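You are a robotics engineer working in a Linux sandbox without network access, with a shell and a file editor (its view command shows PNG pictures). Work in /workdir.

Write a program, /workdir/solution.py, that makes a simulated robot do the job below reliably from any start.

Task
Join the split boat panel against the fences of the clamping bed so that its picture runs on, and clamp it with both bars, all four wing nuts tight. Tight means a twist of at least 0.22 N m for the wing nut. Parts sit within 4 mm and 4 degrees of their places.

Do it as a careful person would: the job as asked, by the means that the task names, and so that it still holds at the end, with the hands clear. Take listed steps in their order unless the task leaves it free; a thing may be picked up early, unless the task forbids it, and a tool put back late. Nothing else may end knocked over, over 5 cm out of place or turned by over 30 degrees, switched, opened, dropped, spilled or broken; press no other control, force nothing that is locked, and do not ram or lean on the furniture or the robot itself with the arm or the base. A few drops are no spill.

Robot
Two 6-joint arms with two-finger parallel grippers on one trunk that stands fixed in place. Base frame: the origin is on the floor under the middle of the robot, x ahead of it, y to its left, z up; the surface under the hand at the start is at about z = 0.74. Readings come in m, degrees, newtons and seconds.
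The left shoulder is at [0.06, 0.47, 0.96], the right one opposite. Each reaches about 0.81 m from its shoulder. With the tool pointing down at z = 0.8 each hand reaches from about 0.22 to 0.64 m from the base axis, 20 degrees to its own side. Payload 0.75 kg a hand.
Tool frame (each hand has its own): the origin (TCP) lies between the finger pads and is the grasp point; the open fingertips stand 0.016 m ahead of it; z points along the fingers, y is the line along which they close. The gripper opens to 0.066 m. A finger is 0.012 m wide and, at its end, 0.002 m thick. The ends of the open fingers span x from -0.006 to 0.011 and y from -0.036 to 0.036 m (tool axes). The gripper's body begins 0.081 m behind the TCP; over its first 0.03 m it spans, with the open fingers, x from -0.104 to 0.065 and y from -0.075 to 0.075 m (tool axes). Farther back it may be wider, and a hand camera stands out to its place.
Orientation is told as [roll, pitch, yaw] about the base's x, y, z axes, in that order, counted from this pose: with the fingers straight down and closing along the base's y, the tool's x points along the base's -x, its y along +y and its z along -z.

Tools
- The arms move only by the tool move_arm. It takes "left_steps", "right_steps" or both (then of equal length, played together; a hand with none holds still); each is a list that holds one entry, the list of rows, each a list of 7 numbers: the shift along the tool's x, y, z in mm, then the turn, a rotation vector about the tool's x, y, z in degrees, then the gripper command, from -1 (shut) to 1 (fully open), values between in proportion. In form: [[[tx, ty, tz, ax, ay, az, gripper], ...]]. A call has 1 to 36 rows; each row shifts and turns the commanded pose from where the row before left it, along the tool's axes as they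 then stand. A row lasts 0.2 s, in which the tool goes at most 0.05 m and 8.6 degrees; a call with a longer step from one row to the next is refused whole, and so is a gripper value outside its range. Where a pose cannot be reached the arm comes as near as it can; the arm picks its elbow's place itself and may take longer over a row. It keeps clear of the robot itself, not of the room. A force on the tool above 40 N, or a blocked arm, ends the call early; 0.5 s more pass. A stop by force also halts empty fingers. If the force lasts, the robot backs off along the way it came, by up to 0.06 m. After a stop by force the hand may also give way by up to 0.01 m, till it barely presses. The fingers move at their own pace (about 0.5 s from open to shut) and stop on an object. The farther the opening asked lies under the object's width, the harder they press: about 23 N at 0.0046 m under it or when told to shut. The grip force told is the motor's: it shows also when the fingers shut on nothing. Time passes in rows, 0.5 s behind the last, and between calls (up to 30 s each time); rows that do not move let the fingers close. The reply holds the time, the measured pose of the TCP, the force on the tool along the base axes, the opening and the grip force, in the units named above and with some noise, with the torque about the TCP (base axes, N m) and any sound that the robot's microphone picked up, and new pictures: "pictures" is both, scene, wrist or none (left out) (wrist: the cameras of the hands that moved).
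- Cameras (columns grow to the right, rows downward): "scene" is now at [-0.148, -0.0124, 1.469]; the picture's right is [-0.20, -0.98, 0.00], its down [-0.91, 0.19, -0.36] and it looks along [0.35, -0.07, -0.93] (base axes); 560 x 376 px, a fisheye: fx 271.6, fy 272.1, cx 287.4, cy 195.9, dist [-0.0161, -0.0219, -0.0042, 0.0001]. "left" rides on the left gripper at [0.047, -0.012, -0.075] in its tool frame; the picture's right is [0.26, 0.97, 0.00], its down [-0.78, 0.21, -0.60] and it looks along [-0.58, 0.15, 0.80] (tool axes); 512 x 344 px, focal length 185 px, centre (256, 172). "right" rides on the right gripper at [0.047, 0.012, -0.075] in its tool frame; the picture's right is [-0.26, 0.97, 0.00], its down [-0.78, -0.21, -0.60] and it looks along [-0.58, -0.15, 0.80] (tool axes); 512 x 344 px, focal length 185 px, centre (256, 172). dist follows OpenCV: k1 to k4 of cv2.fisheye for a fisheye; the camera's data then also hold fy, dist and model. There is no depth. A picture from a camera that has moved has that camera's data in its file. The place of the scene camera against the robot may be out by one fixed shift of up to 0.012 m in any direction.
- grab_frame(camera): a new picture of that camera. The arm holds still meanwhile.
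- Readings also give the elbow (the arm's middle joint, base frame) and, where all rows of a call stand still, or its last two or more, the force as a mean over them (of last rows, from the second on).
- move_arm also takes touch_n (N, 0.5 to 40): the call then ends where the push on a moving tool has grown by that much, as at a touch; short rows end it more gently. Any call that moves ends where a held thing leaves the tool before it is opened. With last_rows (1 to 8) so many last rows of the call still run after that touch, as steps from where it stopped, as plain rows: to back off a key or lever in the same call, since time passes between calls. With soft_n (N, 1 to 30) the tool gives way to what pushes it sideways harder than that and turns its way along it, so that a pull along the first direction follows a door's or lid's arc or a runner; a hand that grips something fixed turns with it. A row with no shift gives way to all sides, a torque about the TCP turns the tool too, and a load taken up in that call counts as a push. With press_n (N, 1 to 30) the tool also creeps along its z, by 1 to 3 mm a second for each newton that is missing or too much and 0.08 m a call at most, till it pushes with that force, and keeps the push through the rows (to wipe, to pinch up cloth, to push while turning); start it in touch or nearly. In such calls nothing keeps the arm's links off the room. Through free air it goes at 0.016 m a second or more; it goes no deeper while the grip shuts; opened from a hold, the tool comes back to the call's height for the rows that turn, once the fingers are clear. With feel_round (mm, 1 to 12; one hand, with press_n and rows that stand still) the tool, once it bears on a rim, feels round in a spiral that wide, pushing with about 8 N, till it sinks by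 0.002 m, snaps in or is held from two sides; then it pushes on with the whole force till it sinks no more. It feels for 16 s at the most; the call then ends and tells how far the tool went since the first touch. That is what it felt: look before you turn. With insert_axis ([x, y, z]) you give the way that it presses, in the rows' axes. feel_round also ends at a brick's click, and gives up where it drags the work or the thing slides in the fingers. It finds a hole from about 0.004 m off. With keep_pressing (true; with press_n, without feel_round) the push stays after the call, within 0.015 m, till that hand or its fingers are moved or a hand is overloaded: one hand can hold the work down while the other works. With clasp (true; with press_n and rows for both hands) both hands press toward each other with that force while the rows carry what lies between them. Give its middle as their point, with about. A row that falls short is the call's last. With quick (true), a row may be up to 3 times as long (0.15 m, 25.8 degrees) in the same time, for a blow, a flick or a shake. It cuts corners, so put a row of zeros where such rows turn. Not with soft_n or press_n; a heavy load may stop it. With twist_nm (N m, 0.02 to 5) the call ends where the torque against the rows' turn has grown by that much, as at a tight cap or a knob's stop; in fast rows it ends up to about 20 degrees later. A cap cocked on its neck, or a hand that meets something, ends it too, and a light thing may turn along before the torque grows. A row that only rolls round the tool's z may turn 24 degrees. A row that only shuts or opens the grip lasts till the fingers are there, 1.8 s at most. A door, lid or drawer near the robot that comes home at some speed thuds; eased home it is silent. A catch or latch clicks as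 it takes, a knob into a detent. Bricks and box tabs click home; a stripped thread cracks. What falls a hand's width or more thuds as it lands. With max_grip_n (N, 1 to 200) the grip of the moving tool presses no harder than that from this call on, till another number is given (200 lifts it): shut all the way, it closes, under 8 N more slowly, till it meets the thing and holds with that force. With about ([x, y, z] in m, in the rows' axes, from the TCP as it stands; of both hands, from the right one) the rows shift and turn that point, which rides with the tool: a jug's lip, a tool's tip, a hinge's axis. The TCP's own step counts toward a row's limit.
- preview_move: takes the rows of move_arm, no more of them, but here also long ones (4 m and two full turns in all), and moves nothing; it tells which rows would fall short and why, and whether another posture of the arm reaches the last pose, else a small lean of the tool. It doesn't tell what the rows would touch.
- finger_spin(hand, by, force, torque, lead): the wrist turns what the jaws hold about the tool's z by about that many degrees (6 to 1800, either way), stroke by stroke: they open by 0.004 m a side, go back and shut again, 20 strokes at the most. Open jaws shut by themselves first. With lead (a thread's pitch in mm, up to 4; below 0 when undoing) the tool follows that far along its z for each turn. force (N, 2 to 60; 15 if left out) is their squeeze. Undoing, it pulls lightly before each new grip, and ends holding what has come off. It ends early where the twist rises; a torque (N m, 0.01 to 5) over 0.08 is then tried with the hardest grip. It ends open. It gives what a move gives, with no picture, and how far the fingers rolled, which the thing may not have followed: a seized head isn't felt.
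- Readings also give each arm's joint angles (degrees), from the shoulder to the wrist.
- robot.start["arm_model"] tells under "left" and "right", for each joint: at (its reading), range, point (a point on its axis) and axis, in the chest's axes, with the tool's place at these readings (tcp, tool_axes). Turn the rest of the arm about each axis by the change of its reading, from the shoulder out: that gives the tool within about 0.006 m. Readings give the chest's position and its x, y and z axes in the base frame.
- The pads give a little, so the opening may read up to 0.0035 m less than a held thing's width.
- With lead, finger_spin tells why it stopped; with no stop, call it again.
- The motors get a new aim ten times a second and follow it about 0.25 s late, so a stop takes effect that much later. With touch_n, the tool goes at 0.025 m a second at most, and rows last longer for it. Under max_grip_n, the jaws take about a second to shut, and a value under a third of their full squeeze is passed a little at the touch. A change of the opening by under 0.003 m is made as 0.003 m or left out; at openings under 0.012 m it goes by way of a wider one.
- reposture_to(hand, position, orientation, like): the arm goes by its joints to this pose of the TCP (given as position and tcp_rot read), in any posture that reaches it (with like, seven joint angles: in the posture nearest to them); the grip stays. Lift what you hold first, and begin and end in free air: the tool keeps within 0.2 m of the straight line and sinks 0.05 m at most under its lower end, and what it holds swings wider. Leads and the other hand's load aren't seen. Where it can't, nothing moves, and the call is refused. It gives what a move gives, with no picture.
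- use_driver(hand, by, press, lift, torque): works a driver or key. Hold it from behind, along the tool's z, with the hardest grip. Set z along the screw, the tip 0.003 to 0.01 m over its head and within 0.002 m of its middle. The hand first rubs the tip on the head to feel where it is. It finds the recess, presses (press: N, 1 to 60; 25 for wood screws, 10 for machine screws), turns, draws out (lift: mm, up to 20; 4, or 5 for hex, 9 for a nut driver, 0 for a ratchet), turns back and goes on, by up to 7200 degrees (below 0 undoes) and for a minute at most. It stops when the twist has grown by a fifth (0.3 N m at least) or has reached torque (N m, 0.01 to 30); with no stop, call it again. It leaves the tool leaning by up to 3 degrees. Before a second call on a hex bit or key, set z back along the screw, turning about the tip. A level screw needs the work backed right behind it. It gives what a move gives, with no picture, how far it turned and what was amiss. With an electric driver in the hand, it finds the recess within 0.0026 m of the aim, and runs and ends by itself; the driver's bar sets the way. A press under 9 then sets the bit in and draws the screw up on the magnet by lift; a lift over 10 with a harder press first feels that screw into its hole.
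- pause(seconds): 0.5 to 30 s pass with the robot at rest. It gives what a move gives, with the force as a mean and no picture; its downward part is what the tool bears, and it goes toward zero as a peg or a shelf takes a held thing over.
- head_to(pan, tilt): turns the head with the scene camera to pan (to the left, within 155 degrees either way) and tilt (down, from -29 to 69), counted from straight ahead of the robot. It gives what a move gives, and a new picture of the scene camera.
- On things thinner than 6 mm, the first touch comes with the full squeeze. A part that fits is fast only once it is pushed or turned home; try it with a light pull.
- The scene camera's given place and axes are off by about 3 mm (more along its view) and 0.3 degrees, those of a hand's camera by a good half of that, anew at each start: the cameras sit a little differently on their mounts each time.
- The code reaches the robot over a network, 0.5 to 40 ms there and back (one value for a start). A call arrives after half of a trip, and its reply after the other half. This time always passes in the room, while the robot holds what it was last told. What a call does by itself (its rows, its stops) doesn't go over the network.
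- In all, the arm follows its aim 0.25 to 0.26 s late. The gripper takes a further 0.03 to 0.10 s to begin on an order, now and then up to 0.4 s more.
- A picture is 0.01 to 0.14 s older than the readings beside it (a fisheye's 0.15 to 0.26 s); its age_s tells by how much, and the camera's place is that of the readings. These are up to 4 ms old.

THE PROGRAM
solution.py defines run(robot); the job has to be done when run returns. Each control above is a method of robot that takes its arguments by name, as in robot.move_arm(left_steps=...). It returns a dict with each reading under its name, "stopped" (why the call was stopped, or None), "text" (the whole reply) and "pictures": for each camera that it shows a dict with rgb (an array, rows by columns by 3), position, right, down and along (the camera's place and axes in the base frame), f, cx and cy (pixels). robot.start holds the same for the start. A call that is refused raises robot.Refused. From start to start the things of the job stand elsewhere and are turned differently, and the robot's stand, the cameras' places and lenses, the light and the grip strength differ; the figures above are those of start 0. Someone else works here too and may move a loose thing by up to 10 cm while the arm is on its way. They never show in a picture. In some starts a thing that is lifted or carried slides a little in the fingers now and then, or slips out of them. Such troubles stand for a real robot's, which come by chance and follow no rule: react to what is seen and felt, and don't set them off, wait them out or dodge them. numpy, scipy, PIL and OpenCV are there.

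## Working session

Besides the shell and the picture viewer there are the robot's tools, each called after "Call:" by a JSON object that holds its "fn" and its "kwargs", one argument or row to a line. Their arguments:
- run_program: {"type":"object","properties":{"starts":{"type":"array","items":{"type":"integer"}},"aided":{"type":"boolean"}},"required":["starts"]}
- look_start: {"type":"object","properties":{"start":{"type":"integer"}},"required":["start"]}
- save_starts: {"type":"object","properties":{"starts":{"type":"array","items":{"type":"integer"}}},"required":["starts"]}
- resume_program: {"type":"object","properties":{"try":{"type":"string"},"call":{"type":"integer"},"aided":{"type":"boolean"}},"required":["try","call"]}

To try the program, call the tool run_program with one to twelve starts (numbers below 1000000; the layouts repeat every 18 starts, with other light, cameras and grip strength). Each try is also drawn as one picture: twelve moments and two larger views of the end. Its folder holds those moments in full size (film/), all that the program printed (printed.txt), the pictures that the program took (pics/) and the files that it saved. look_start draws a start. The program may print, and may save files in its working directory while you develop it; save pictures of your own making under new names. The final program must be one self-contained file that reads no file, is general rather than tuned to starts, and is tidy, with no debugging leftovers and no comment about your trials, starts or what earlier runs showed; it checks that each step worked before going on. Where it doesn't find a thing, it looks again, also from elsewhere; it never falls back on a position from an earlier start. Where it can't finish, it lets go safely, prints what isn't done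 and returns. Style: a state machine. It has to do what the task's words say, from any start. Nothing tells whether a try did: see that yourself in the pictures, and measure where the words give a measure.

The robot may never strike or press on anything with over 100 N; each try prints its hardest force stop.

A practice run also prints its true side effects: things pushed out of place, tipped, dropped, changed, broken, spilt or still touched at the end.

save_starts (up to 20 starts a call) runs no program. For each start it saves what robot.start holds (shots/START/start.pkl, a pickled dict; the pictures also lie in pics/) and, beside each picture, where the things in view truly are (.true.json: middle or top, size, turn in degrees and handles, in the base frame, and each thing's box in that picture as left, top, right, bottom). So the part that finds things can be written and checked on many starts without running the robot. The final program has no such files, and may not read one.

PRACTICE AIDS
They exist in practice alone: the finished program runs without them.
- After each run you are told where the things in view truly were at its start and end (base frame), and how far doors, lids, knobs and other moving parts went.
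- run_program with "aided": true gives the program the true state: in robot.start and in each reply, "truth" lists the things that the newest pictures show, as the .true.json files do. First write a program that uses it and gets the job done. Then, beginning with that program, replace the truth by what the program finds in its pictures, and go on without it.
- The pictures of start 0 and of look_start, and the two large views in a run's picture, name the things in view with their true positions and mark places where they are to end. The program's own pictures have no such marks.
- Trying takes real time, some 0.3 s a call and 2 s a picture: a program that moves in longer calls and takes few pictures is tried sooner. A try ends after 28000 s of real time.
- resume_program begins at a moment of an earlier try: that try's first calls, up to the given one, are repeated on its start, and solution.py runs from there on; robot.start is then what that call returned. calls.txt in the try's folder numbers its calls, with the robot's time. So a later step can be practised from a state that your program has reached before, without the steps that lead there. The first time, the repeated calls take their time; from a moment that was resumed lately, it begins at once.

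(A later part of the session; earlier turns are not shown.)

```bash
cd /workdir; cat src/55_keep.py; cat dev/dev.py
```

```text
# ------------------------------------------------------------------------ keeping track of things

SURVEY = np.array([(0, 60, 40), (-150, 170, 10), (0, 250, 10), (60, 400, 10), (-90, 400, 10)]) * MM


def canonical(model, pose):
    """Of a bar's or a nut's two like poses, the one with its y or z axis up."""
    if model is BAR and pose[2, 1] + pose[2, 2] < 0:
        return pose @ turn(0, np.pi)
    return pose @ turn(2, np.pi) if model is NUT and pose[2, 1] < 0 else pose


def middle_of(thing):
    return carry(thing.pose, NUT_MIDDLE if thing.model is NUT else np.zeros(3))


class Lookout(Cell):
    """Finds the loose things and measures where they are."""

    def accept(self, thing, fits, least):
        """Take the best fit that is not some other thing.  A doubtful one is only noted as a place to look at."""
        taken = [middle_of(other) for other in self.things if other.known]
        for fit in sorted(fits, key=lambda fit: -fit.worth):
            find = Thing(thing.name, thing.model, canonical(thing.model, fit.pose))
            if fit.worth > least - 0.35 and all(np.linalg.norm(middle_of(find) - spot) > 16 * MM for spot in taken):
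                thing.pose, thing.known = find.pose, fit.worth > least
                return

    def identify(self, views, things):
        """Look for things anywhere in these pictures, the plain finds first."""
        for least, thing in itertools.product((0.62, 0.38), things):
            if not thing.known and thing.model is not NUT:
                faces = (0, 90) if thing.model is BAR else (0,)
                self.accept(thing, fit_long(views, thing.model, self.placed(), faces), least)
        nuts = [thing for thing in things if thing.model is NUT and not thing.known]
        for spot in nut_spots(views, self.placed())[:12] if nuts else ():
            self.accept(nuts[0], fit_nut(views, spot, self.placed()), 1.0)
            if not (nuts := [nut for nut in nuts if not nut.known]):
                break

    def survey(self, things, views=(), offset=np.zeros(3)):
        """Look over the whole work place for things."""
        views = list(views)
        for arm, side in zip(self.arms, (1, -1)):
            self.call_on(arm)
            for point in SURVEY:
                views.append(self.look_at(arm, (point + offset) * (1, side, 1), 0.24, views[-1:], wary=True))
        self.identify(views, things)

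    def inspect(self, thing, distance, count=2, wary=False):
        """Look for a thing around its last place, from several sides."""
        point = middle_of(thing)
        point[2] = from_above(self.placed(thing), point)[0] + 10 * MM
        arm, views = self.call_on(self.nearest_arm(point)), []
        for _ in range(count):
            views.append(self.look_at(arm, point, distance, views, wary, thing.pose[:3, 0] * (thing.model is not NUT)))
        thing.known = False
        self.identify(views, [thing])
        thing.close = thing.known and not wary

    def search(self, thing):
        """Find a thing again: first around where it was last, then everywhere."""
        for offset in np.array([(0, 0, 0), (70, -90, 0), (-60, 70, 0)]) * MM:
            if thing.pose is not None:
                self.inspect(thing, 0.24, 3, wary=True)
            if not thing.known:
                self.survey([thing], offset=offset)
            if thing.known:
                return
        raise Trouble(f'the {thing.name} is not to be seen')

    def track(self, thing, views, millimetres=(5, 5, 1.5), degrees=(2, 1, 3)):
        """Measure a thing that should lie near its known place; the doubts are along its level axes."""
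        level_axes = level(*thing.pose[:3, 3], heading(thing.pose[:3, 0]))
        prior = belief(millimetres, degrees, inverse(level_axes) @ thing.pose)
        scales = (3, 2, 1, 1) if max(millimetres) > 3 else (2, 1, 1)
        fit = fit_pose(views, thing.model, thing.pose, prior, self.placed(thing), scales)
        thing.known = fit.share > (0.5 if thing.model is NUT else 0.34) and fit.count > 15
        if not thing.known:
            raise Trouble(f'the {thing.name} is not where it was')
        thing.pose = fit.pose

    def check(self, things, millimetres, degrees):
        """Look at things that have been put on the bed, and measure where they are."""
        point = np.mean([thing.pose[:3, 3] for thing in things], 0)
        arm = min(self.arms, key=lambda arm: np.linalg.norm(arm.pose[:3, 3] - point))
        view = self.register(arm, self.look_at(self.call_on(arm), point, 0.2))
        for thing in things:
            self.track(thing, [view], millimetres, degrees)
            thing.close = True

    def register(self, arm, view):
        """Trim an arm's calibration, till it next travels, so that the bed is where a picture shows it."""
        about_eye = inverse(view.pose)
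        prior = np.linalg.inv(sum(np.linalg.inv(part) for part in (belief(1.5, 0.1), belief(1, 0.4, about_eye))))
        fit = fit_pose([view], BENCH, ORIGIN, prior, self.placed()[1:])
        if fit.count > 25:
            if fit.share < 0.25:
                raise Trouble('the bed is not where it should be')
            arm.base, view.pose = inverse(fit.pose) @ arm.base, inverse(fit.pose) @ view.pose
            self.base = blend(self.base, shift(*(arm.base @ inverse(self.base))[:2, 3]) @ self.base, 0.3)
        return view

    def follow_bench(self, motion):
        """Note that the work board has slid; what lies beside it on the table has stayed behind."""
        back = inverse(level(*motion[:2, 3], 0, heading(motion[:3, 0])))
        self.set_base(back @ self.base)
        self.table = back @ self.table
        for thing in self.things:
            if thing.pose is not None and BOARD.gap(middle_of(thing) * (1, 1, 0)) > 0:
                thing.pose = back @ thing.pose

    def check_bench(self):
        """See where the bench stands now."""
        view = self.look_at(self.call_on(self.nearest_arm(np.zeros(3))), np.zeros(3), 0.25)
        fit = fit_pose([view], BENCH, ORIGIN, belief((20, 20, 1), (0.3, 0.3, 4)), self.placed()[1:], (7, 5, 3, 2, 1, 1))
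        if fit.share < 0.35:
            raise Trouble('the bed is not where it should be')
        self.follow_bench(fit.pose)

    def measure_grip(self, arm, helped=False):
        """See how the load sits between the fingers; the other hand's camera may help."""
        thing = arm.load
        views = [self.register(each, self.look(each)) for each in [arm] + [self.other(arm)] * helped]
        doubts = (4, 1, 4), (1.5, 8, 6 if thing.model is NUT else 1.5)
        fits, least = [], 0.45 if thing.model is NUT else 0.22
        for angle, along in ((0, 0), (15, 0), (-15, 0), (0, 12), (0, -12), (30, 0), (-30, 0)):
            grip = shift(*PAD + along * MM * X) @ turn(1, angle * DEG) @ shift(*-PAD) @ thing.grip
            fits.append(fit_pose(views, thing.model, arm.pose @ grip, belief(*doubts, shift(*-PAD) @ grip),
                                 self.placed(thing), (4, 3, 2, 1, 1)))
            if fits[-1].share > least + 0.25:
                break
        best = max(fits, key=lambda fit: fit.share)
        if best.share < least:
            raise Trouble(f'the {thing.name} is not in the fingers as it should be')
        thing.grip = inverse(arm.pose) @ best.pose


"dev-only: tracing and checkpoints around the real program"
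from dbg import *
from rec import *
import os
def P(p): return '(%.1f,%.1f,%.1f|%.1f/%.1f)'%(*p[:3,3]/MM,heading(p[:3,0])/DEG,np.arccos(np.clip(p[2,2],-1,1))/DEG)
ROBOT=[None]
def say(*a): r=ROBOT[0]; print('%4d %5.0f'%(r.n,r.t),*a)
def trace(cls,name,before=None,after=None):
    f=getattr(cls,name)
    def g(s,*a,**k):
        if before: before(s,*a,**k)
        r=f(s,*a,**k)
        if after: after(s,r,*a,**k)
        return r
    g.__name__=name; setattr(cls,name,g)
def truth(job,kind):
    r=ROBOT[0]; T=getattr(r,'truth',{}); bed=T.get('clamping bed')
    if not bed: return ''
    b=np.r_[bed[0]['centre'][:2],.752]
    return ' TRUE '+' '.join('(%d,%d,%d|%d/%d)'%(*np.round((np.array(x['centre'])-b)/MM),x['yaw'],x.get('tilt',0)) for x in T.get(kind,[]))
LAST={}
_fit=sol.fit_pose
def fit_pose(*a,**k):
    f=_fit(*a,**k); LAST['fit']=f; LAST.setdefault('shares',[]).append(f.share); return f
sol.fit_pose=fit_pose
def F(): f=LAST['fit']; return 's%.2f n%d'%(f.share,f.count)
def install():
    trace(Lookout,'identify',after=lambda s,r,v,T:say('identify',*[t.name[:3]+(P(t.pose) if t.known else '?') for t in T]))
    trace(Lookout,'track',after=lambda s,r,t,*a:say('  track',t.name,P(t.pose),F(),truth(s,t.name)))
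    trace(Lookout,'register',after=lambda s,r,*a:say('  register',to_six(LAST['fit'].pose)*[1e3,1e3,1e3,57,57,57],F()))
    def mg0(s,arm,*a): LAST['grip']=arm.load.grip
    trace(Lookout,'measure_grip',mg0,lambda s,r,arm,*a:say('  grip change',to_six(shift(*-PAD)@arm.load.grip@inverse(LAST['grip'])@shift(*PAD))*[1e3,1e3,1e3,57,57,57],F(),'w %.1f'%(arm.width/MM),P(arm.pose@arm.load.grip),truth(s,arm.load.name)))
    def pl(s,r,t,g):
        pose=t.pose; out=[]
        for st in r[1]: out.append('%s w%d %d>%d %s'%(st.arm.side[0]+' skew'*int(apart(st.hold.skew,ORIGIN)[1]>.01),st.hold.width/MM,lean_of(pose@st.hold.onset)/DEG,lean_of(st.release@st.hold.pose)/DEG,P(st.release))); pose=st.rest
        say('plan',t.name,P(t.pose),'%.1f'%r[0],' ; '.join(out))
    trace(Planner,'plan',after=pl)
    trace(Hands,'let_go',lambda s,arm,rest,*a:say('  let go',P(arm.pose@arm.load.grip)))
    trace(Hands,'push',lambda s,t,p,w,d,b:say('push',t.name,w,'%.1f'%(d/MM)),lambda s,r,*a:say('  by',r.side,'lean %d'%(lean_of(r.pose)/DEG)))
    trace(Arm,'settle',after=lambda s,r,g,*a,**k:VERBOSE and say('    settle',(s.pose[:3,3]-g[:3,3])/MM,'%.1f'%(apart(s.pose,g)[1]/DEG)))
    def ck(job):
        for a in job.hands.arms: assert not a.load
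        save(job,ROBOT[0],'c%d'%ROBOT[0].n)
    trace(Job,'choose',ck)
    def rec(s):
        say('recover',F()); LAST['troubles']=LAST.get('troubles',0)+1
        if LAST['troubles']>CAP['troubles']: raise RuntimeError('dev cap')
    trace(Job,'recover',rec)
    def late(*a,**k):
        LAST.setdefault('t0',ROBOT[0].t)
        if ROBOT[0].t-LAST['t0']>CAP['time']: raise RuntimeError('dev time cap')
    trace(Cell,'look',late)
    trace(Arm,'take_aim',after=lambda s,r,g,p,*a:VERBOSE and say('    aimed',((s.finely(g,p)-s.q)[3:]*s.linkage.hand/MM)))
    trace(Arm,'dip',lambda s,p,h,*a,**k:LAST.update(z=carry(s.pose,p)),lambda s,r,p,h,*a,**k:VERBOSE and say('    dip from',LAST['z']/MM,'asked %.1f got'%(h/MM),carry(s.pose,p)/MM,'F',s.force,'w %.1f'%(s.width/MM)))
    trace(Clamper,'guide',after=lambda s,r,arm,poses,*a:say('    guide asked',P(poses[-1]),'got',P(arm.pose@arm.load.grip),'F',arm.force,'tw %.2f'%arm.twist))
    trace(Arm,'roll',after=lambda s,r,a,*b,**k:VERBOSE and say('    roll %.0f -> %.1f lead %.1f tw %.2f'%(a/DEG,s.rolled/DEG,(s.command-s.q)[5]*s.linkage.sense/DEG,s.twist),carry(s.pose,FINGERTIPS)/MM,'w %.1f'%(s.width/MM)))
    trace(Clamper,'find_wings',after=lambda s,r,arm,n:say('  wings',P(n.pose),'s%.2f'%max(LAST['shares'][-12:]),'lean %d'%(lean_of(arm.pose)/DEG),arm.side,truth(s,n.name)))
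    trace(Clamper,'turn_nut',after=lambda s,r,n,*a,**k:say('TURNED',stud_under(n),n.strokes))
    trace(Lookout,'follow_bench',after=lambda s,r,m:say('  bench moved',P(m),F(),'now',inverse(s.base)[:2,3]/MM,getattr(ROBOT[0],'truth',{}).get('clamping bed',[{}])[0].get('centre')))
    trace(Arm,'haul',after=lambda s,r,g:say('  hauled',s.side,(s.pose[:3,3]-g[:3,3])/MM,'lean %d'%(lean_of(s.pose)/DEG)))
CAP=dict(troubles=7,time=2300)
VERBOSE=True
install()
def start(robot,resume=None,then=None):
    with recorded(robot) as robot:
        ROBOT[0]=robot
        if resume:
            job=load(robot,'/workdir/runs/%s/c%d.ck'%resume); robot.n=resume[1]
            job.state=job.choose; job.failed=None
            (then or Job.run)(job)
        else: Job(robot).run()
        say('END')
_long=sol.fit_long
def fit_long(*a):
    fits=_long(*a); VERBOSE and say('    fits',*['%s s%.2f w%.2f'%(P(f.pose),f.share,f.worth) for f in sorted(fits,key=lambda f:-f.worth)[:2]]); return fits
sol.fit_long=fit_long
```

```bash
cd /workdir; cat src/65_hands.py src/70_clamp.py
```

```text
# ------------------------------------------------------------------------------------ handling

class Hands(Planner):
    """Takes, carries, sets down and pushes things."""

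    def grasp(self, arm, thing, hold):
        self.call_on(arm)
        for _ in range(3):
            expected, (extra, _) = thing.pose, self.play_room(arm, thing, thing.pose, hold)
            if not extra:
                raise Trouble(f'there is no room to take the {thing.name} that way')
            arm.opening = min(hold.width + extra, FULL_OPENING)
            self.travel(arm, arm.joints(thing.pose @ hold.onset @ shift(z=-APPROACH)), rest=2)
            self.track(thing, [self.look(arm)])
            if apart(expected, thing.pose)[0] < 8 * MM:
                break
        tool = thing.pose @ hold.onset
        arm.settle(tool @ shift(z=-18 * MM), 3 * MM)
        arm.settle(tool, tries=2)
        miss = (inverse(arm.pose) @ tool)[:3, 3]
        arm.grip(0)
        if abs(arm.width + 1.5 * MM - hold.width) > 4 * MM:
            thing.known = False
            arm.grip(min(hold.width + extra, FULL_OPENING))
            raise Trouble(f'the fingers did not close on the {thing.name} as they should')
        thing.grip = shift(miss[0], 0, miss[2]) @ inverse(hold.pose)

    def take(self, arm, thing, hold):
        self.grasp(arm, thing, hold)
        arm.load = thing
        arm.slide(shift(z=HOVER) @ arm.pose, 12 * MM)

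    def bring(self, arm, pose):
        """Carry the load to a pose in the air, and see how it sits in the hand there."""
        self.travel(arm, arm.joints(pose @ inverse(arm.load.grip), 1 * DEG), rest=2)
        self.measure_grip(arm)

    def set_down(self, arm, release, rest, snug=None):
        """Land the load at a pose, slide it on by `snug` and let go; it should then lie at `rest`."""
        tool = release @ inverse(arm.load.grip)
        arm.settle(shift(z=12 * MM) @ tool, 2.5 * MM)
        arm.settle(shift(z=3 * MM) @ tool, tries=2)
        arm.slide(shift(z=-4 * MM) @ tool, 3 * MM, rest=1, touching=True)
        if snug is not None:
            arm.slide(shift(*snug + (arm.pose - tool)[2, 3] * Z) @ tool, 3 * MM, rest=1, touching=True)
        miss = (arm.pose @ arm.load.grip)[:2, 3] - release[:2, 3]
        self.let_go(arm, shift(*miss) @ rest)

    def put_aside(self, arm):
        """Set the load down at a free place; whether there is one in reach."""
        thing, others = arm.load, self.placed(arm.load)
        hold, places = Hold(inverse(thing.grip), arm.width + 1.5 * MM, 0, False), relays(thing, others)
        costs = arm.strain(np.array([release for release, *_ in places]) @ hold.pose) + [cost for *_, cost in places]
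        for k in np.argsort(costs)[:min(40, np.isfinite(costs).sum())]:
            release, rest, _ = places[k]
            above = arm.joints(shift(z=HOVER) @ release @ hold.pose)
            if self.play_room(arm, thing, release, hold)[1] < 1 and self.route(arm, above):
                self.travel(arm, above)
                self.set_down(arm, release, rest)
                return True
        return False

    def put_down(self, arm):
        """Lower the load onto what is beneath it, and let go."""
        others, points = self.placed(arm.load), carry(arm.load.pose, arm.load.model.skin)
        gap = np.min(points[:, 2] - from_above(others, points)[0])
        arm.dip(PAD, carry(arm.pose, PAD)[2] - gap - 2 * MM, 8 * MM)
        self.let_go(arm, arm.pose @ arm.load.grip)

    def let_go(self, arm, rest, extra=8 * MM):
        thing, arm.load = arm.load, None
        thing.pose, thing.close = rest, False
        arm.grip(min(arm.width + 1.5 * MM + extra, FULL_OPENING))
        self.withdraw(arm)

    def withdraw(self, arm):
        """Draw the empty fingers back the way they point; from close to the robot's body, up and away."""
        if arm.width > arm.opening + 3 * MM:
            arm.grip(min(arm.width + 12 * MM, FULL_OPENING))
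        try:
            way = arm.line(arm.pose @ shift(z=-35 * MM))
        except Trouble:
            way = [arm.q - np.eye(6)[1] * 4 * DEG]
        if arm.room(way[-1], [(BODY, self.base)]) > 0 and not arm.play(way, 15 * MM)['stopped']:
            return
        away = arm.joints(shift(*(Z + 0.5 * self.base[:3, 0]) * 40 * MM) @ arm.pose, 0.0)
        if away is None or arm.play([away], 48 * MM)['stopped']:
            raise Trouble(f'the {arm.side} hand is caught')

    def pushers(self, thing, point, way, distance):
        """Arms and poses in which the shut fingertips touch a point on a thing's side, the easiest first."""
        tips = np.concatenate([finger.skin for finger in FINGERS.values()])
        obstacles, found = self.scenery(thing), []
        for azimuth, lean, roll in every(range(-90, 91, 30), (0, 15, 30, 45), range(-180, 180, 45)).T * DEG:
            tool = aim(np.zeros(3), heading(way) + azimuth, lean, roll)
            points = carry(tool, tips)
            points[:, 2] -= (lowest := points[:, 2].min())
            front = max(points[points[:, 2] < 14 * MM], key=lambda spot: spot @ way)
            tool = shift(*point - (front[0], front[1], lowest + 3 * MM)) @ tool
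            for arm in self.arms:
                strain = max(arm.strain(shift(*way * along) @ tool) for along in (-8 * MM, distance + 8 * MM))
                travel = np.abs((arm.reach(tool)[0] - arm.q) * LEVERS).max()
                if np.isfinite(strain):
                    found.append((strain + 0.4 * travel + 0.2 * abs(azimuth), arm, tool))
        for _, arm, tool in sorted(found, key=lambda option: option[0]):
            start = shift(*-way * 6 * MM) @ tool
            way_in = [arm.joints(pose) for pose in (shift(z=HOVER) @ start, start, shift(*way * distance) @ tool)]
            if all(q is not None and arm.room(q, obstacles, 0) > 4 * MM for q in way_in):
                yield arm, tool

    def push(self, thing, point, way, distance, beyond):
        """Push a point on a thing's side by a distance, to a stop, aiming a little beyond it."""
        arm, tool = next(self.pushers(thing, carry(thing.pose, point), way, distance), (None, None))
        if arm is None:
            raise Trouble(f'neither arm can push the {thing.name}')
        self.call_on(arm).opening = 0
        start, end = shift(*-way * 6 * MM) @ tool, shift(*way * distance) @ tool
        self.travel(arm, arm.joints(shift(z=HOVER) @ start), rest=1)
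        arm.settle(shift(z=15 * MM) @ start, 3 * MM)
        arm.settle(start, 2 * MM, 2)
        for more in (0, 2.5 * MM):
            arm.slide(shift(*way * (beyond + more)) @ end, 5 * MM, rest=1, touching=True)
            if (arm.pose[:3, 3] - end[:3, 3]) @ way > 0:
                break
        arm.slide(shift(*-way * 6 * MM) @ end, 10 * MM)
        arm.slide(shift(*-way * 6 * MM + HOVER * Z) @ end)
        thing.pose = shift(*way * distance) @ thing.pose
        return arm


# ------------------------------------------------------------------------------------ clamping

BAR_TOP = (BED_TOP + 2 * THICK) * MM
UNDERSIDE = -THICK / 2 * MM * Z
HOLES = UNDERSIDE + np.outer((-115, 115), X) * MM
ENGAGED = 4 * MM            # a stud that is this deep in a hole has found it
TAPS = np.r_[[(0, 0)], ring(0, 0, 1.3, 6)[[0, 3, 1, 4, 2, 5]], ring(0, 0, 2.4, 10)] * MM
FIRST_TURN = np.arange(0, 61, 15) * DEG     # of a nut in the fingers that set it on
FINGERTIPS = np.array([0, 0, 15.5]) * MM
FORK_OPENING = 28 * MM
FORK_PLAY = 42 * DEG        # from the middle between a nut's wings to the touch of a wing
STROKE_END = np.pi / 2 + FORK_PLAY / 2
SNUG, TIGHT = 0.22, 0.5     # N m
FREE_STROKES, MOST_STROKES = 9, 20      # half turns of a nut from the top of its stud


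def stud_under(nut):
    """The place of the stud on which a nut sits; None for a loose nut."""
    if nut.known and nut.pose[2, 2] > 0.9 and nut.pose[2, 3] > BAR_TOP - 6 * MM:
        return next((stud for stud in STUDS if np.linalg.norm(nut.pose[:2, 3] / MM - stud) < 5), None)
    return None


def fork_pose(arm, stud, lean):
    """The tool over a stud, leaning away from the shoulder, with the fingertips beside the nut."""
    wings = np.r_[np.multiply(stud, MM), BAR_TOP + 19 * MM]
    tool = aim(wings, heading(wings - arm.shoulder), lean)
    return tool @ shift(z=min(8 * MM, 14 * MM - 26 * MM * np.sin(lean)) / np.cos(lean) - FINGERTIPS[2])


class Clamper(Hands):
    """Puts the bars and the nuts on the studs, and turns the nuts."""

    def ask_help(self, arm, point):
        """Bring the other hand's camera to look at a point; whether it has a place for that."""
        try:
            self.look_at(self.other(arm), point, 0.18)
        except Trouble:
            return False
        return True

    def hover(self, arm, goal, helped):
        """Hold the load just over a pose and measure it there."""
        arm.settle(shift(z=6 * MM) @ goal @ inverse(arm.load.grip), 2 * MM)
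        self.measure_grip(arm, helped)

    def tap(self, arm, goal, point, depth):
        """Lower the load through a pose, aiming with one of its points; how far that sinks beneath."""
        spot, height = carry(arm.load.grip, point), carry(goal, point)[2]
        arm.take_aim(goal @ inverse(arm.load.grip), spot)
        return height - arm.dip(spot, height - depth)

    def guide(self, arm, poses, speed=4 * MM):
        """Lead the load, which touches something, through those of these poses that are in reach."""
        way = [arm.q]
        for pose in poses:
            q = arm.joints(pose @ inverse(arm.load.grip), 0.0)
            if q is not None and np.abs(q - way[-1]).max() < 90 * DEG:
                way.append(q)
        if arm.play(way, speed, rest=1, touching=True)['stopped']:
            raise Trouble(f'the {arm.load.name} is stuck')

    def work_in(self, arm, helped):
        """Swing the held bar to and fro on its studs' tops; how deep they then are in its two holes."""
        for swing in np.array([2, 4, 6]) * DEG:
            for angle in (swing, -2 * swing, swing):
                arm.roll(angle, 1 * DEG)
            arm.dip(carry(arm.load.grip, UNDERSIDE), (STUD_TOP - 9) * MM)
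            self.measure_grip(arm, helped)
            depths = STUD_TOP * MM - carry(arm.pose @ arm.load.grip, HOLES)[:, 2]
            if depths.min() > ENGAGED or depths.mean() < ENGAGED:
                break
        return depths

    def lay_on_studs(self, arm, entry):
        """Lower the held bar over its studs from the pose `entry`, in which it meets them."""
        bar = arm.load
        seat = level(carry(entry, UNDERSIDE)[0], 0, BAR_TOP - THICK / 2 * MM, heading(entry[:3, 0]))
        self.bring(arm, shift(z=20 * MM) @ entry)
        helped = self.ask_help(arm, seat[:3, 3] + (0, np.sign(self.other(arm).shoulder[1]) * 0.1, 0.03))
        for miss in TAPS[:7]:
            self.hover(arm, entry, helped)
            self.tap(arm, shift(*miss) @ entry, UNDERSIDE, 6 * MM)
            if self.work_in(arm, helped).min() > ENGAGED:
                start = arm.pose @ bar.grip
                self.guide(arm, [blend(start, seat, part) for part in (0.3, 0.6, 1)])
                arm.dip(carry(bar.grip, UNDERSIDE), BAR_TOP - (THICK + 2) * MM)
                return self.let_go(arm, seat)
            self.guide(arm, [shift(z=12 * MM) @ entry])
        raise Trouble('the bar does not go over its studs')

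    def start_nut(self, arm, entry):
        """Set the held nut on a stud's top at the pose `entry` and turn it till the thread catches."""
        nut, stud = arm.load, entry[:3, 3]
        nut.strokes, nut.seatings, nut.tight = 0, 0, False
        self.bring(arm, shift(z=20 * MM) @ entry)
        for miss in TAPS:
            self.hover(arm, entry, False)
            self.tap(arm, shift(*miss) @ entry, np.zeros(3), 6 * MM)
            seated = shift(z=-3 * MM) @ arm.pose @ nut.grip
            self.guide(arm, seated @ turn(2, -FIRST_TURN[1:]), 8 * MM)
            low = (arm.pose @ nut.grip)[2, 3]
            if arm.dip(nut.grip[:3, 3], low + 7 * MM) < low + 2.5 * MM:
                arm.dip(nut.grip[:3, 3], low)
                return self.let_go(arm, level(*stud - 2 * MM * Z, heading((arm.pose @ nut.grip)[:3, 0])))
        raise Trouble('the wing nut does not catch on its stud')

    def fork_place(self, stud):
        """The arm and the pose, as upright as may be, in which the fingers can turn a nut like a fork."""
        for lean, arm in itertools.product(np.arange(0, 31, 2) * DEG, sorted(
                self.arms, key=lambda arm: np.linalg.norm(arm.shoulder[:2] / MM - stud))):
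            tool = fork_pose(arm, stud, lean)
            if arm.joints(tool, 10 * DEG) is not None and arm.joints(tool @ shift(z=-APPROACH)) is not None:
                return arm, tool
        return None

    def overreach(self, x, lean):
        """How much nearer the board has to come for the hands to lean no more than that over the studs at x."""
        for distance in range(0, 300, 5):
            places = [self.fork_place((x - distance, y)) for _, y in STUDS[:2]]
            if all(place and lean_of(place[1]) <= lean for place in places):
                break
        return distance * MM

    def slide_board(self, bar, distance):
        """Take a bar that is on its studs by its middle, and slide the work board away from the robot with it."""
        motion = shift(*self.base[:3, 0] * distance)
        options = [(max(arm.strain(pose @ hold.pose) for pose in (bar.pose, motion @ bar.pose)), arm, hold)
                   for arm in self.arms for hold in holds_of(BAR) if hold.firm and not hold.cost]
        _, arm, hold = min(options, key=lambda option: option[0])
        self.grasp(arm, bar, hold)
        start = arm.pose
        arm.haul(motion @ start)
        self.follow_bench(arm.pose @ inverse(start))
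        arm.grip(hold.width + 16 * MM)
        self.withdraw(arm)
        self.check_bench()

    def find_wings(self, arm, nut):
        """See that a nut is on its stud, and how its wings stand."""
        view = self.register(arm, self.look(arm))
        x, y = np.multiply(stud_under(nut), MM)
        fits = [fit_pose([view], NUT, level(x, y, BAR_TOP + height * MM, yaw * DEG), belief((1, 1, 2), (2, 2, 15)),
                         self.placed(nut), (3, 2, 1, 1)) for yaw in range(0, 180, 30) for height in (1, 6)]
        best = max(fits, key=lambda fit: fit.share)
        if best.share < 0.5:
            nut.known = False
            raise Trouble('a wing nut is no longer on its stud')
        nut.pose = best.pose

    def set_fork(self, arm, place, nut):
        """Put the open fingers of a hand between a nut's wings."""
        self.call_on(arm).opening = FORK_OPENING
        self.travel(arm, arm.joints(place @ shift(z=-APPROACH) @ turn(2, -135 * DEG), 0.0), rest=2)
        self.find_wings(arm, nut)
        tool = place @ turn(2, wrap(heading(nut.pose[:3, 0] @ place[:3, :3]) + np.pi / 3, np.pi) - np.pi / 3)
        arm.slide(tool @ shift(z=-APPROACH + 10 * MM))
        arm.settle(tool @ shift(z=-32 * MM), 2 * MM)
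        arm.settle(tool)
        arm.ease()

    def centre_fork(self, arm, place):
        drift = carry(arm.pose, FINGERTIPS) - carry(place, FINGERTIPS)
        if np.linalg.norm(drift) > 3 * MM:
            goal = shift(*-drift) @ arm.pose
            for _ in range(3):
                arm.slide(goal, 12 * MM, rest=1)
                if apart(arm.pose, goal)[0] < 2 * MM:
                    break
            arm.ease()

    def regrip(self, arm, place, way):
        """After a stroke (way 1: clockwise), take the fingers back round the outside of the wings."""
        arm.opening = 56 * MM
        arm.roll(-way * (np.pi + FORK_PLAY))
        self.centre_fork(arm, place)
        arm.grip(FORK_OPENING)
        if arm.width > FORK_OPENING + 4 * MM:
            raise Trouble('the fingers have closed on the wings of a nut')

    def stroke(self, arm, place, pace):
        """Turn a nut clockwise as far as the wrist goes; whether it has come tight."""
        if not arm.roll(STROKE_END - arm.rolled, pace, twist_nm=SNUG)['stopped']:
            return False
        self.centre_fork(arm, place)
        for _ in range(int((STROKE_END - arm.rolled) / (4 * DEG)) + 8):
            arm.roll(4 * DEG, rest=1)
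            if arm.twist > TIGHT:
                if carry(arm.pose, FINGERTIPS)[2] < BAR_TOP + 4 * MM:
                    raise Trouble('the fingers have sunk onto the bar')
                return True
        return False

    def turn_nut(self, nut, strokes=MOST_STROKES, slack=0.0):
        """Turn a nut down till it is tight or has had that many strokes, and then back by the angle `slack`."""
        if not (found := self.fork_place(stud_under(nut))):
            raise Trouble('neither arm can turn a wing nut')
        arm, place = found
        self.set_fork(arm, place, nut)
        while not (seated := self.stroke(arm, place, (23 if nut.strokes <= FREE_STROKES else 8) * DEG)):
            nut.strokes += 1
            if nut.strokes % MOST_STROKES == 0:
                raise Trouble('a wing nut does not come tight')
            if nut.strokes == strokes:
                break
            self.regrip(arm, place, 1)
        nut.seatings, nut.tight = nut.seatings + seated, seated and not slack
        arm.roll(-FORK_PLAY)
        while slack > 0:
            sweep = np.clip(arm.rolled + STROKE_END - FORK_PLAY, 0, slack)
            arm.roll(-FORK_PLAY - sweep, 16 * DEG)
            slack -= sweep
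            if slack > 0:
                self.regrip(arm, place, -1)
            else:
                arm.roll(FORK_PLAY)
        nut.pose = level(*nut.pose[:2, 3], BAR_TOP, heading(arm.pose[:3, 1]) + np.pi / 2)
        self.withdraw(arm)
```

```bash
cd /workdir; cat src/40_arm.py
```

```text
# ---------------------------------------------------------------------------------------- arms

DOWN = turn(1, np.pi)
OFFSET_DOUBT = np.array([1.2, 0.7, 0.7, 2.5, 2.5, 3.0]) * DEG
MOUNT_DOUBT = np.r_[[2 * MM] * 3, [0.15 * DEG] * 3]
FULL_OPENING = 0.066
PAD = np.array([4, 0, 11]) * MM      # where the fingers grip, in the tool's frame


class Trouble(Exception):
    """A step did not go as planned."""


def aim(point, azimuth, lean, roll=0.0):
    """The tool at a point, its fingers leaning from straight down toward an azimuth."""
    return level(*point, azimuth) @ turn(1, np.pi - lean) @ turn(2, roll)


class Linkage:
    """The kinematics of one arm, taken from the robot's own description."""

    def __init__(self, start, side):
        model = start['arm_model'][side]
        points, axes, at = np.array(model['point']), np.array(model['axis']), np.array(model['at']) * DEG
        used = [0, 1, 3, 4, 5, 6]
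        self.low, self.high = np.array(model['range'])[used].T * DEG
        self.low[2], self.high[2], self.low[4] = 22 * DEG, 150 * DEG, 9 * DEG
        self.sense = np.sign(axes[0, 2])
        self.shoulder = points[1] + start['chest position']
        upper = points[3] - points[1]
        self.upper, self.fore = np.linalg.norm(upper), np.linalg.norm(points[5] - points[3])
        self.hand = np.linalg.norm(model['tcp'] - points[5])
        self.crank = np.arctan2(upper @ np.cross(axes[1], Z), upper[2]) - at[1]

    def dead_band(self, q):
        """Half of each joint's dead band.  The shoulder's grows as the arm stretches out."""
        stretch = self.upper * np.sin(q[1] + self.crank) + self.fore * np.sin(q[1] + q[2])
        return np.array([0.12, 0.35 + 1.75 * stretch, 0.3, 0.1, 0.12, 0.08]) * DEG

    def elbow(self, q):
        upper = level(*self.shoulder, self.sense * q[0]) @ turn(1, q[1] + self.crank)
        return upper @ shift(z=self.upper) @ turn(1, q[2] - self.crank)

    def forward(self, q):
        wrist = self.elbow(q) @ shift(z=self.fore) @ turn(2, self.sense * q[3]) @ turn(1, q[4])
        return wrist @ turn(2, self.sense * q[5]) @ shift(z=self.hand)

    def backward(self, pose):
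        """The joint angles of a pose or of a table of poses, elbow up; NaN out of reach."""
        wrist = pose[..., :3, 3] - pose[..., :3, 2] * self.hand - self.shoulder
        cosine = (np.sum(wrist ** 2, -1) - self.upper ** 2 - self.fore ** 2) / (2 * self.upper * self.fore)
        bend, azimuth = np.arccos(np.where(np.abs(cosine) < 1, cosine, np.nan)), heading(wrist)
        slope = np.arctan2(np.hypot(wrist[..., 0], wrist[..., 1]), wrist[..., 2]) \
            - np.arctan2(self.fore * np.sin(bend), self.upper + self.fore * cosine)
        rest = turn(1, -slope - bend) @ turn(2, -azimuth) @ pose
        return np.stack([self.sense * azimuth, slope - self.crank, bend + self.crank,
                         self.sense * heading(rest[..., 2]), np.arccos(np.clip(rest[..., 2, 2], -1, 1)),
                         self.sense * np.arctan2(rest[..., 2, 1], -rest[..., 2, 0])], -1)


class Arm:
    """One arm.  Poses are true ones: the readings mended by the calibration."""

    def __init__(self, robot, side):
        self.robot, self.side = robot, side
        self.linkage = Linkage(robot.start, side)
        self.base, self.offsets, self.mount = np.eye(4), np.zeros(6), np.zeros(6)
        self.take(robot.start)
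        self.camera = inverse(self.read) @ View(robot.start['pictures'][side]).pose
        self.opening, self.load, self.tint = FULL_OPENING, None, np.zeros(3)
        self.restart()

    def take(self, reply):
        side = self.side
        self.read = shift(*reply[side + '_position'])
        self.read[:3, :3] = Rotation.from_euler('xyz', reply[side + '_tcp_rot'], degrees=True).as_matrix()
        self.read = self.read @ DOWN
        self.q = np.array(reply[side + '_joint angles'])[[0, 1, 3, 4, 5, 6]] * DEG
        self.width, self.squeeze = reply[side + '_width'], reply[side + '_finger_force']
        self.force, self.moment = (np.array(reply[side + name]) for name in ('_contact_force', '_moment'))
        exact = self.linkage.backward(self.read)
        if np.abs(exact - self.q).max() < 1 * DEG:
            self.q = exact

    def restart(self):
        """The command begins anew from where the arm is."""
        self.command, self.slack, self.bias = self.q.copy(), np.zeros(6), np.zeros(6)

    def mend(self, q, offsets):
        return self.linkage.forward(q + offsets) @ inverse(self.linkage.forward(q))

    @property
    def pose(self):
        return self.base @ self.mend(self.q, self.offsets) @ self.read

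    @property
    def shoulder(self):
        return carry(self.base, self.linkage.shoulder)

    def reach(self, pose):
        """The joint readings at which the tool has a pose, and how far they keep inside their ranges."""
        q = wrap(self.linkage.backward(inverse(self.base) @ pose) - self.offsets)
        spare = np.minimum(q - self.linkage.low, self.linkage.high - q) * (1, 2, 1, 1, 1, 1)
        return q, np.nan_to_num(spare.min(-1), nan=-1)

    def joints(self, pose, margin=3 * DEG):
        q, spare = self.reach(pose)
        return q if spare > margin else None

    def strain(self, poses):
        """How awkward each pose is for the arm; infinite where it is out of reach."""
        q, spare = self.reach(poses)
        cost = (lean_of(poses) / (45 * DEG)) ** 2 + 0.3 * (q[..., 3] / (60 * DEG)) ** 2 + 0.1 * (q[..., 5] / np.pi) ** 2
        cost += (np.maximum(55 * DEG - q[..., 2], 0) / (25 * DEG)) ** 2 + np.maximum(1 - spare / (15 * DEG), 0) ** 2
        return np.where(spare > 5 * DEG, cost, np.inf)

    def tool(self, q):
        return self.base @ self.linkage.forward(q + self.offsets)

    def eye(self, pose):
        """The hand camera's pose when the tool has that one."""
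        return pose @ self.camera @ to_pose(self.mount)

    def parts(self, q, opening=None):
        """The arm's far end as a list of (model, pose)."""
        tool, half = self.tool(q), (self.width if opening is None else opening) / 2
        return [*((model, tool @ shift(y=side * half)) for side, model in FINGERS.items()),
                (PALM, tool), (FOREARM, self.base @ self.linkage.elbow(q + self.offsets))]

    def room(self, q, obstacles, opening=None, load=None):
        """The clearance of the arm and of a load, (model, pose in the tool), at those joint angles."""
        parts = self.parts(q, opening) + ([(load[0], self.tool(q) @ load[1])] if load else [])
        return clearance(np.concatenate([carry(pose, model.skin) for model, pose in parts]), obstacles)

    def line(self, goal, start=None, step=10 * MM):
        """Joint angles along the straight way to a pose."""
        start = self.pose if start is None else start
        distance, angle = apart(start, goal)
        count = int(max(distance / step, angle / (5 * DEG))) + 1
        way = []
        for part in np.arange(1, count + 1) / count:
            pose = blend(start, goal, part)
            pose[:3, 3] = start[:3, 3] + (goal[:3, 3] - start[:3, 3]) * part
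            way.append(self.joints(pose, margin=0.0))
        if any(q is None for q in way) or np.abs(np.diff(way, axis=0)).max(initial=0) > 45 * DEG:
            raise Trouble(f'the {self.side} arm cannot go that way')
        return way

    def pace(self, way, speed, spin):
        """Spread a way of joint angles over rows."""
        way = [self.q, *way]
        fine = [self.q]
        for a, b in zip(way, way[1:]):
            count = int(np.abs(b - a).max() / (2 * DEG)) + 1
            fine += [a + (b - a) * part for part in np.arange(1, count + 1) / count]
        poses = [self.linkage.forward(q) for q in fine]
        rows = np.cumsum([0] + [np.max(np.divide(apart(a, b), (speed, spin))) + 1e-9
                                for a, b in zip(poses, poses[1:])])
        times = np.linspace(0, rows[-1], int(rows[-1]) + 2)[1:]
        return np.transpose([np.interp(times, rows, column) for column in np.transpose(fine)])

    def play(self, way, speed=40 * MM, spin=8 * DEG, rest=0, touching=False, **options):
        """Follow a way of joint angles, taking up each joint's dead band where it turns round."""
        began, expected, commands = self.q, self.q, [self.command]
        for q in self.pace(way, speed, spin):
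            moves = np.abs(q - expected) > 0.03 * DEG
            self.slack = np.where(moves, np.sign(q - expected) * self.linkage.dead_band(q), self.slack)
            expected = np.where(moves, q, expected)
            commands.append(np.where(moves, q + self.bias + self.slack, commands[-1]))
        reply = self.send(commands + commands[-1:] * rest, **options)
        if not touching and not reply['stopped']:
            lead, band, moved = self.command - self.q, self.linkage.dead_band(self.q), np.abs(self.q - began)
            shown = np.where(moved > np.minimum(band, 0.3 * DEG), lead - self.slack,
                             np.clip(self.bias, lead - band, lead + band))
            self.bias = self.bias + (shown - self.bias) * (1 if moved.max() > 10 * DEG else 0.7)
        return reply

    def send(self, commands, **options):
        """Play commanded joint angles as rows."""
        grip = float(np.clip(2 * self.opening / FULL_OPENING - 1, -1, 1))
        rows, poses = [], [self.linkage.forward(q) for q in commands]
        for a, b in zip(poses, poses[1:]):
            step = to_six(inverse(a) @ b)
            turning = np.linalg.norm(step[3:]) / (8.5 * DEG)
            if np.linalg.norm(step[:5]) < 1e-6:
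                step[:5], turning = 0, abs(step[5]) / (23.5 * DEG)
            count = int(max(np.linalg.norm(step[:3]) / 0.049, turning)) + 1
            for k in range(count):
                part = to_pose(np.r_[0, 0, 0, step[3:] * k / count])[:3, :3].T @ step[:3]
                rows.append([*(part / count / MM).tolist(), *(step[3:] / count / DEG).tolist(), grip])
        for first in range(0, len(rows), 36):
            reply = self.robot.move_arm(**{self.side + '_steps': [rows[first:first + 36]]}, **options)
            self.take(reply)
            if reply['stopped']:
                self.restart()
                return reply
            if any('out of reach' in name for name in reply):
                self.command = self.q + self.bias + self.slack
                return {**reply, 'stopped': 'a row fell short'}
        self.command = commands[-1]
        return reply

    def slide(self, goal, speed=20 * MM, **options):
        """Go straight to a pose."""
        reply = self.play(self.line(goal), speed, **options)
        if reply['stopped']:
            raise Trouble(f'the {self.side} arm was stopped: {reply["stopped"]}')

    def settle(self, goal, within=1.5 * MM, tries=3):
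        """Creep up to a pose until the readings agree with it; a few more tries if they are far from that."""
        for attempt in range(tries + 3):
            distance, angle = apart(self.pose, goal)
            if distance < (within if attempt < tries else 5 * MM) and (angle < 1 * DEG or attempt >= tries):
                return
            self.slide(goal, 12 * MM, rest=1)
        if apart(self.pose, goal)[0] > 8 * MM:
            raise Trouble(f'the {self.side} hand is held up')

    def haul(self, goal):
        """Drag what the fingers hold toward a pose, the command running ahead as far as it must; then ease off."""
        way = self.line(goal, step=15 * MM)
        for q in way + way[-1:] * 4:
            if apart(self.pose, goal)[0] > 5 * MM:
                if self.send(np.linspace(self.command, self.command + q - self.q, 4))['stopped']:
                    break
        self.ease(4)

    def ease(self, rows=1):
        """Take the command to the middle of the dead bands, so that the arm stays put when it is shaken."""
        self.send(np.linspace(self.command, self.q + self.bias, rows + 1))
        self.slack = np.zeros(6)

    def finely(self, goal, point):
        """Joint angles that put a point of the tool where a pose has it, by wrist and shoulder alone."""
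        free = np.eye(6)[[1, 3, 4, 5]]

        def error(change):
            tool = self.tool(self.q + change @ free)
            return np.r_[carry(tool, point) - carry(goal, point), 0.1 * to_six(tool @ inverse(goal))[5]]

        guess = free @ (self.reach(goal)[0] - self.q)
        return self.q + least_squares(error, np.nan_to_num(guess), method='lm').x @ free

    def take_aim(self, goal, point, within=0.2 * MM, tries=4):
        """Turn the wrist so that lowering the shoulder will bring a point of the tool to its place."""
        for _ in range(tries):
            q = self.finely(goal, point)
            if np.abs(q - self.q)[3:].max() < within / self.linkage.hand:
                return
            self.play([np.r_[self.q[:3], q[3:]]], 4 * MM, rest=1)

    def dip(self, point, height, speed=3 * MM, touching=True):
        """Bring a point of the tool toward a height by the shoulder alone; the height that it gets to."""
        here = carry(self.pose, point)
        q = self.q + np.eye(6)[1] * (here[2] - height) / np.linalg.norm((here - self.shoulder)[:2])
        self.play([q], speed, rest=1, touching=touching)
        return carry(self.pose, point)[2]

    def roll(self, angle, pace=23 * DEG, rest=0, **options):
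        """Turn the hand about its fingers by the last joint alone; above 0 is clockwise from above."""
        parts = np.r_[np.linspace(0, 1, 2 + int(abs(angle) / pace)), np.ones(rest)]
        return self.send(self.command + np.outer(parts, np.eye(6)[5]) * self.linkage.sense * angle, **options)

    @property
    def rolled(self):
        return self.linkage.sense * self.q[5]

    @property
    def twist(self):
        """The torque against a clockwise roll."""
        return -self.moment @ self.read[:3, 2]

    def grip(self, opening, rest=1, **options):
        self.opening = opening
        return self.send([self.command] * (1 + rest), **options)

    def look(self, in_the_way):
        """A picture of the hand's camera, with the fingers and these other parts masked."""
        view = View(self.robot.grab_frame(camera=self.side)['pictures'][self.side])
        view.read, view.q = view.pose, self.q
        view.pose = self.base @ self.camera_pose(view, self.offsets, self.mount)
        covered = np.zeros(view.free.shape, np.uint8)
        for model, pose in self.parts(self.q)[:2] + in_the_way:
            for solid in model.solids:
                corners = carry(inverse(view.pose) @ pose, solid.corners)
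                if corners[:, 2].min() > 5 * MM:
                    outline = np.clip(view.pixels(corners), -9999, 9999).astype(np.int32)
                    cv2.fillConvexPoly(covered, cv2.convexHull(outline), 1)
        view.free = cv2.dilate(covered, np.ones((7, 7), np.uint8)) == 0
        return view

    def camera_pose(self, view, offsets, mount):
        return self.mend(view.q, offsets) @ view.read @ to_pose(mount)
```

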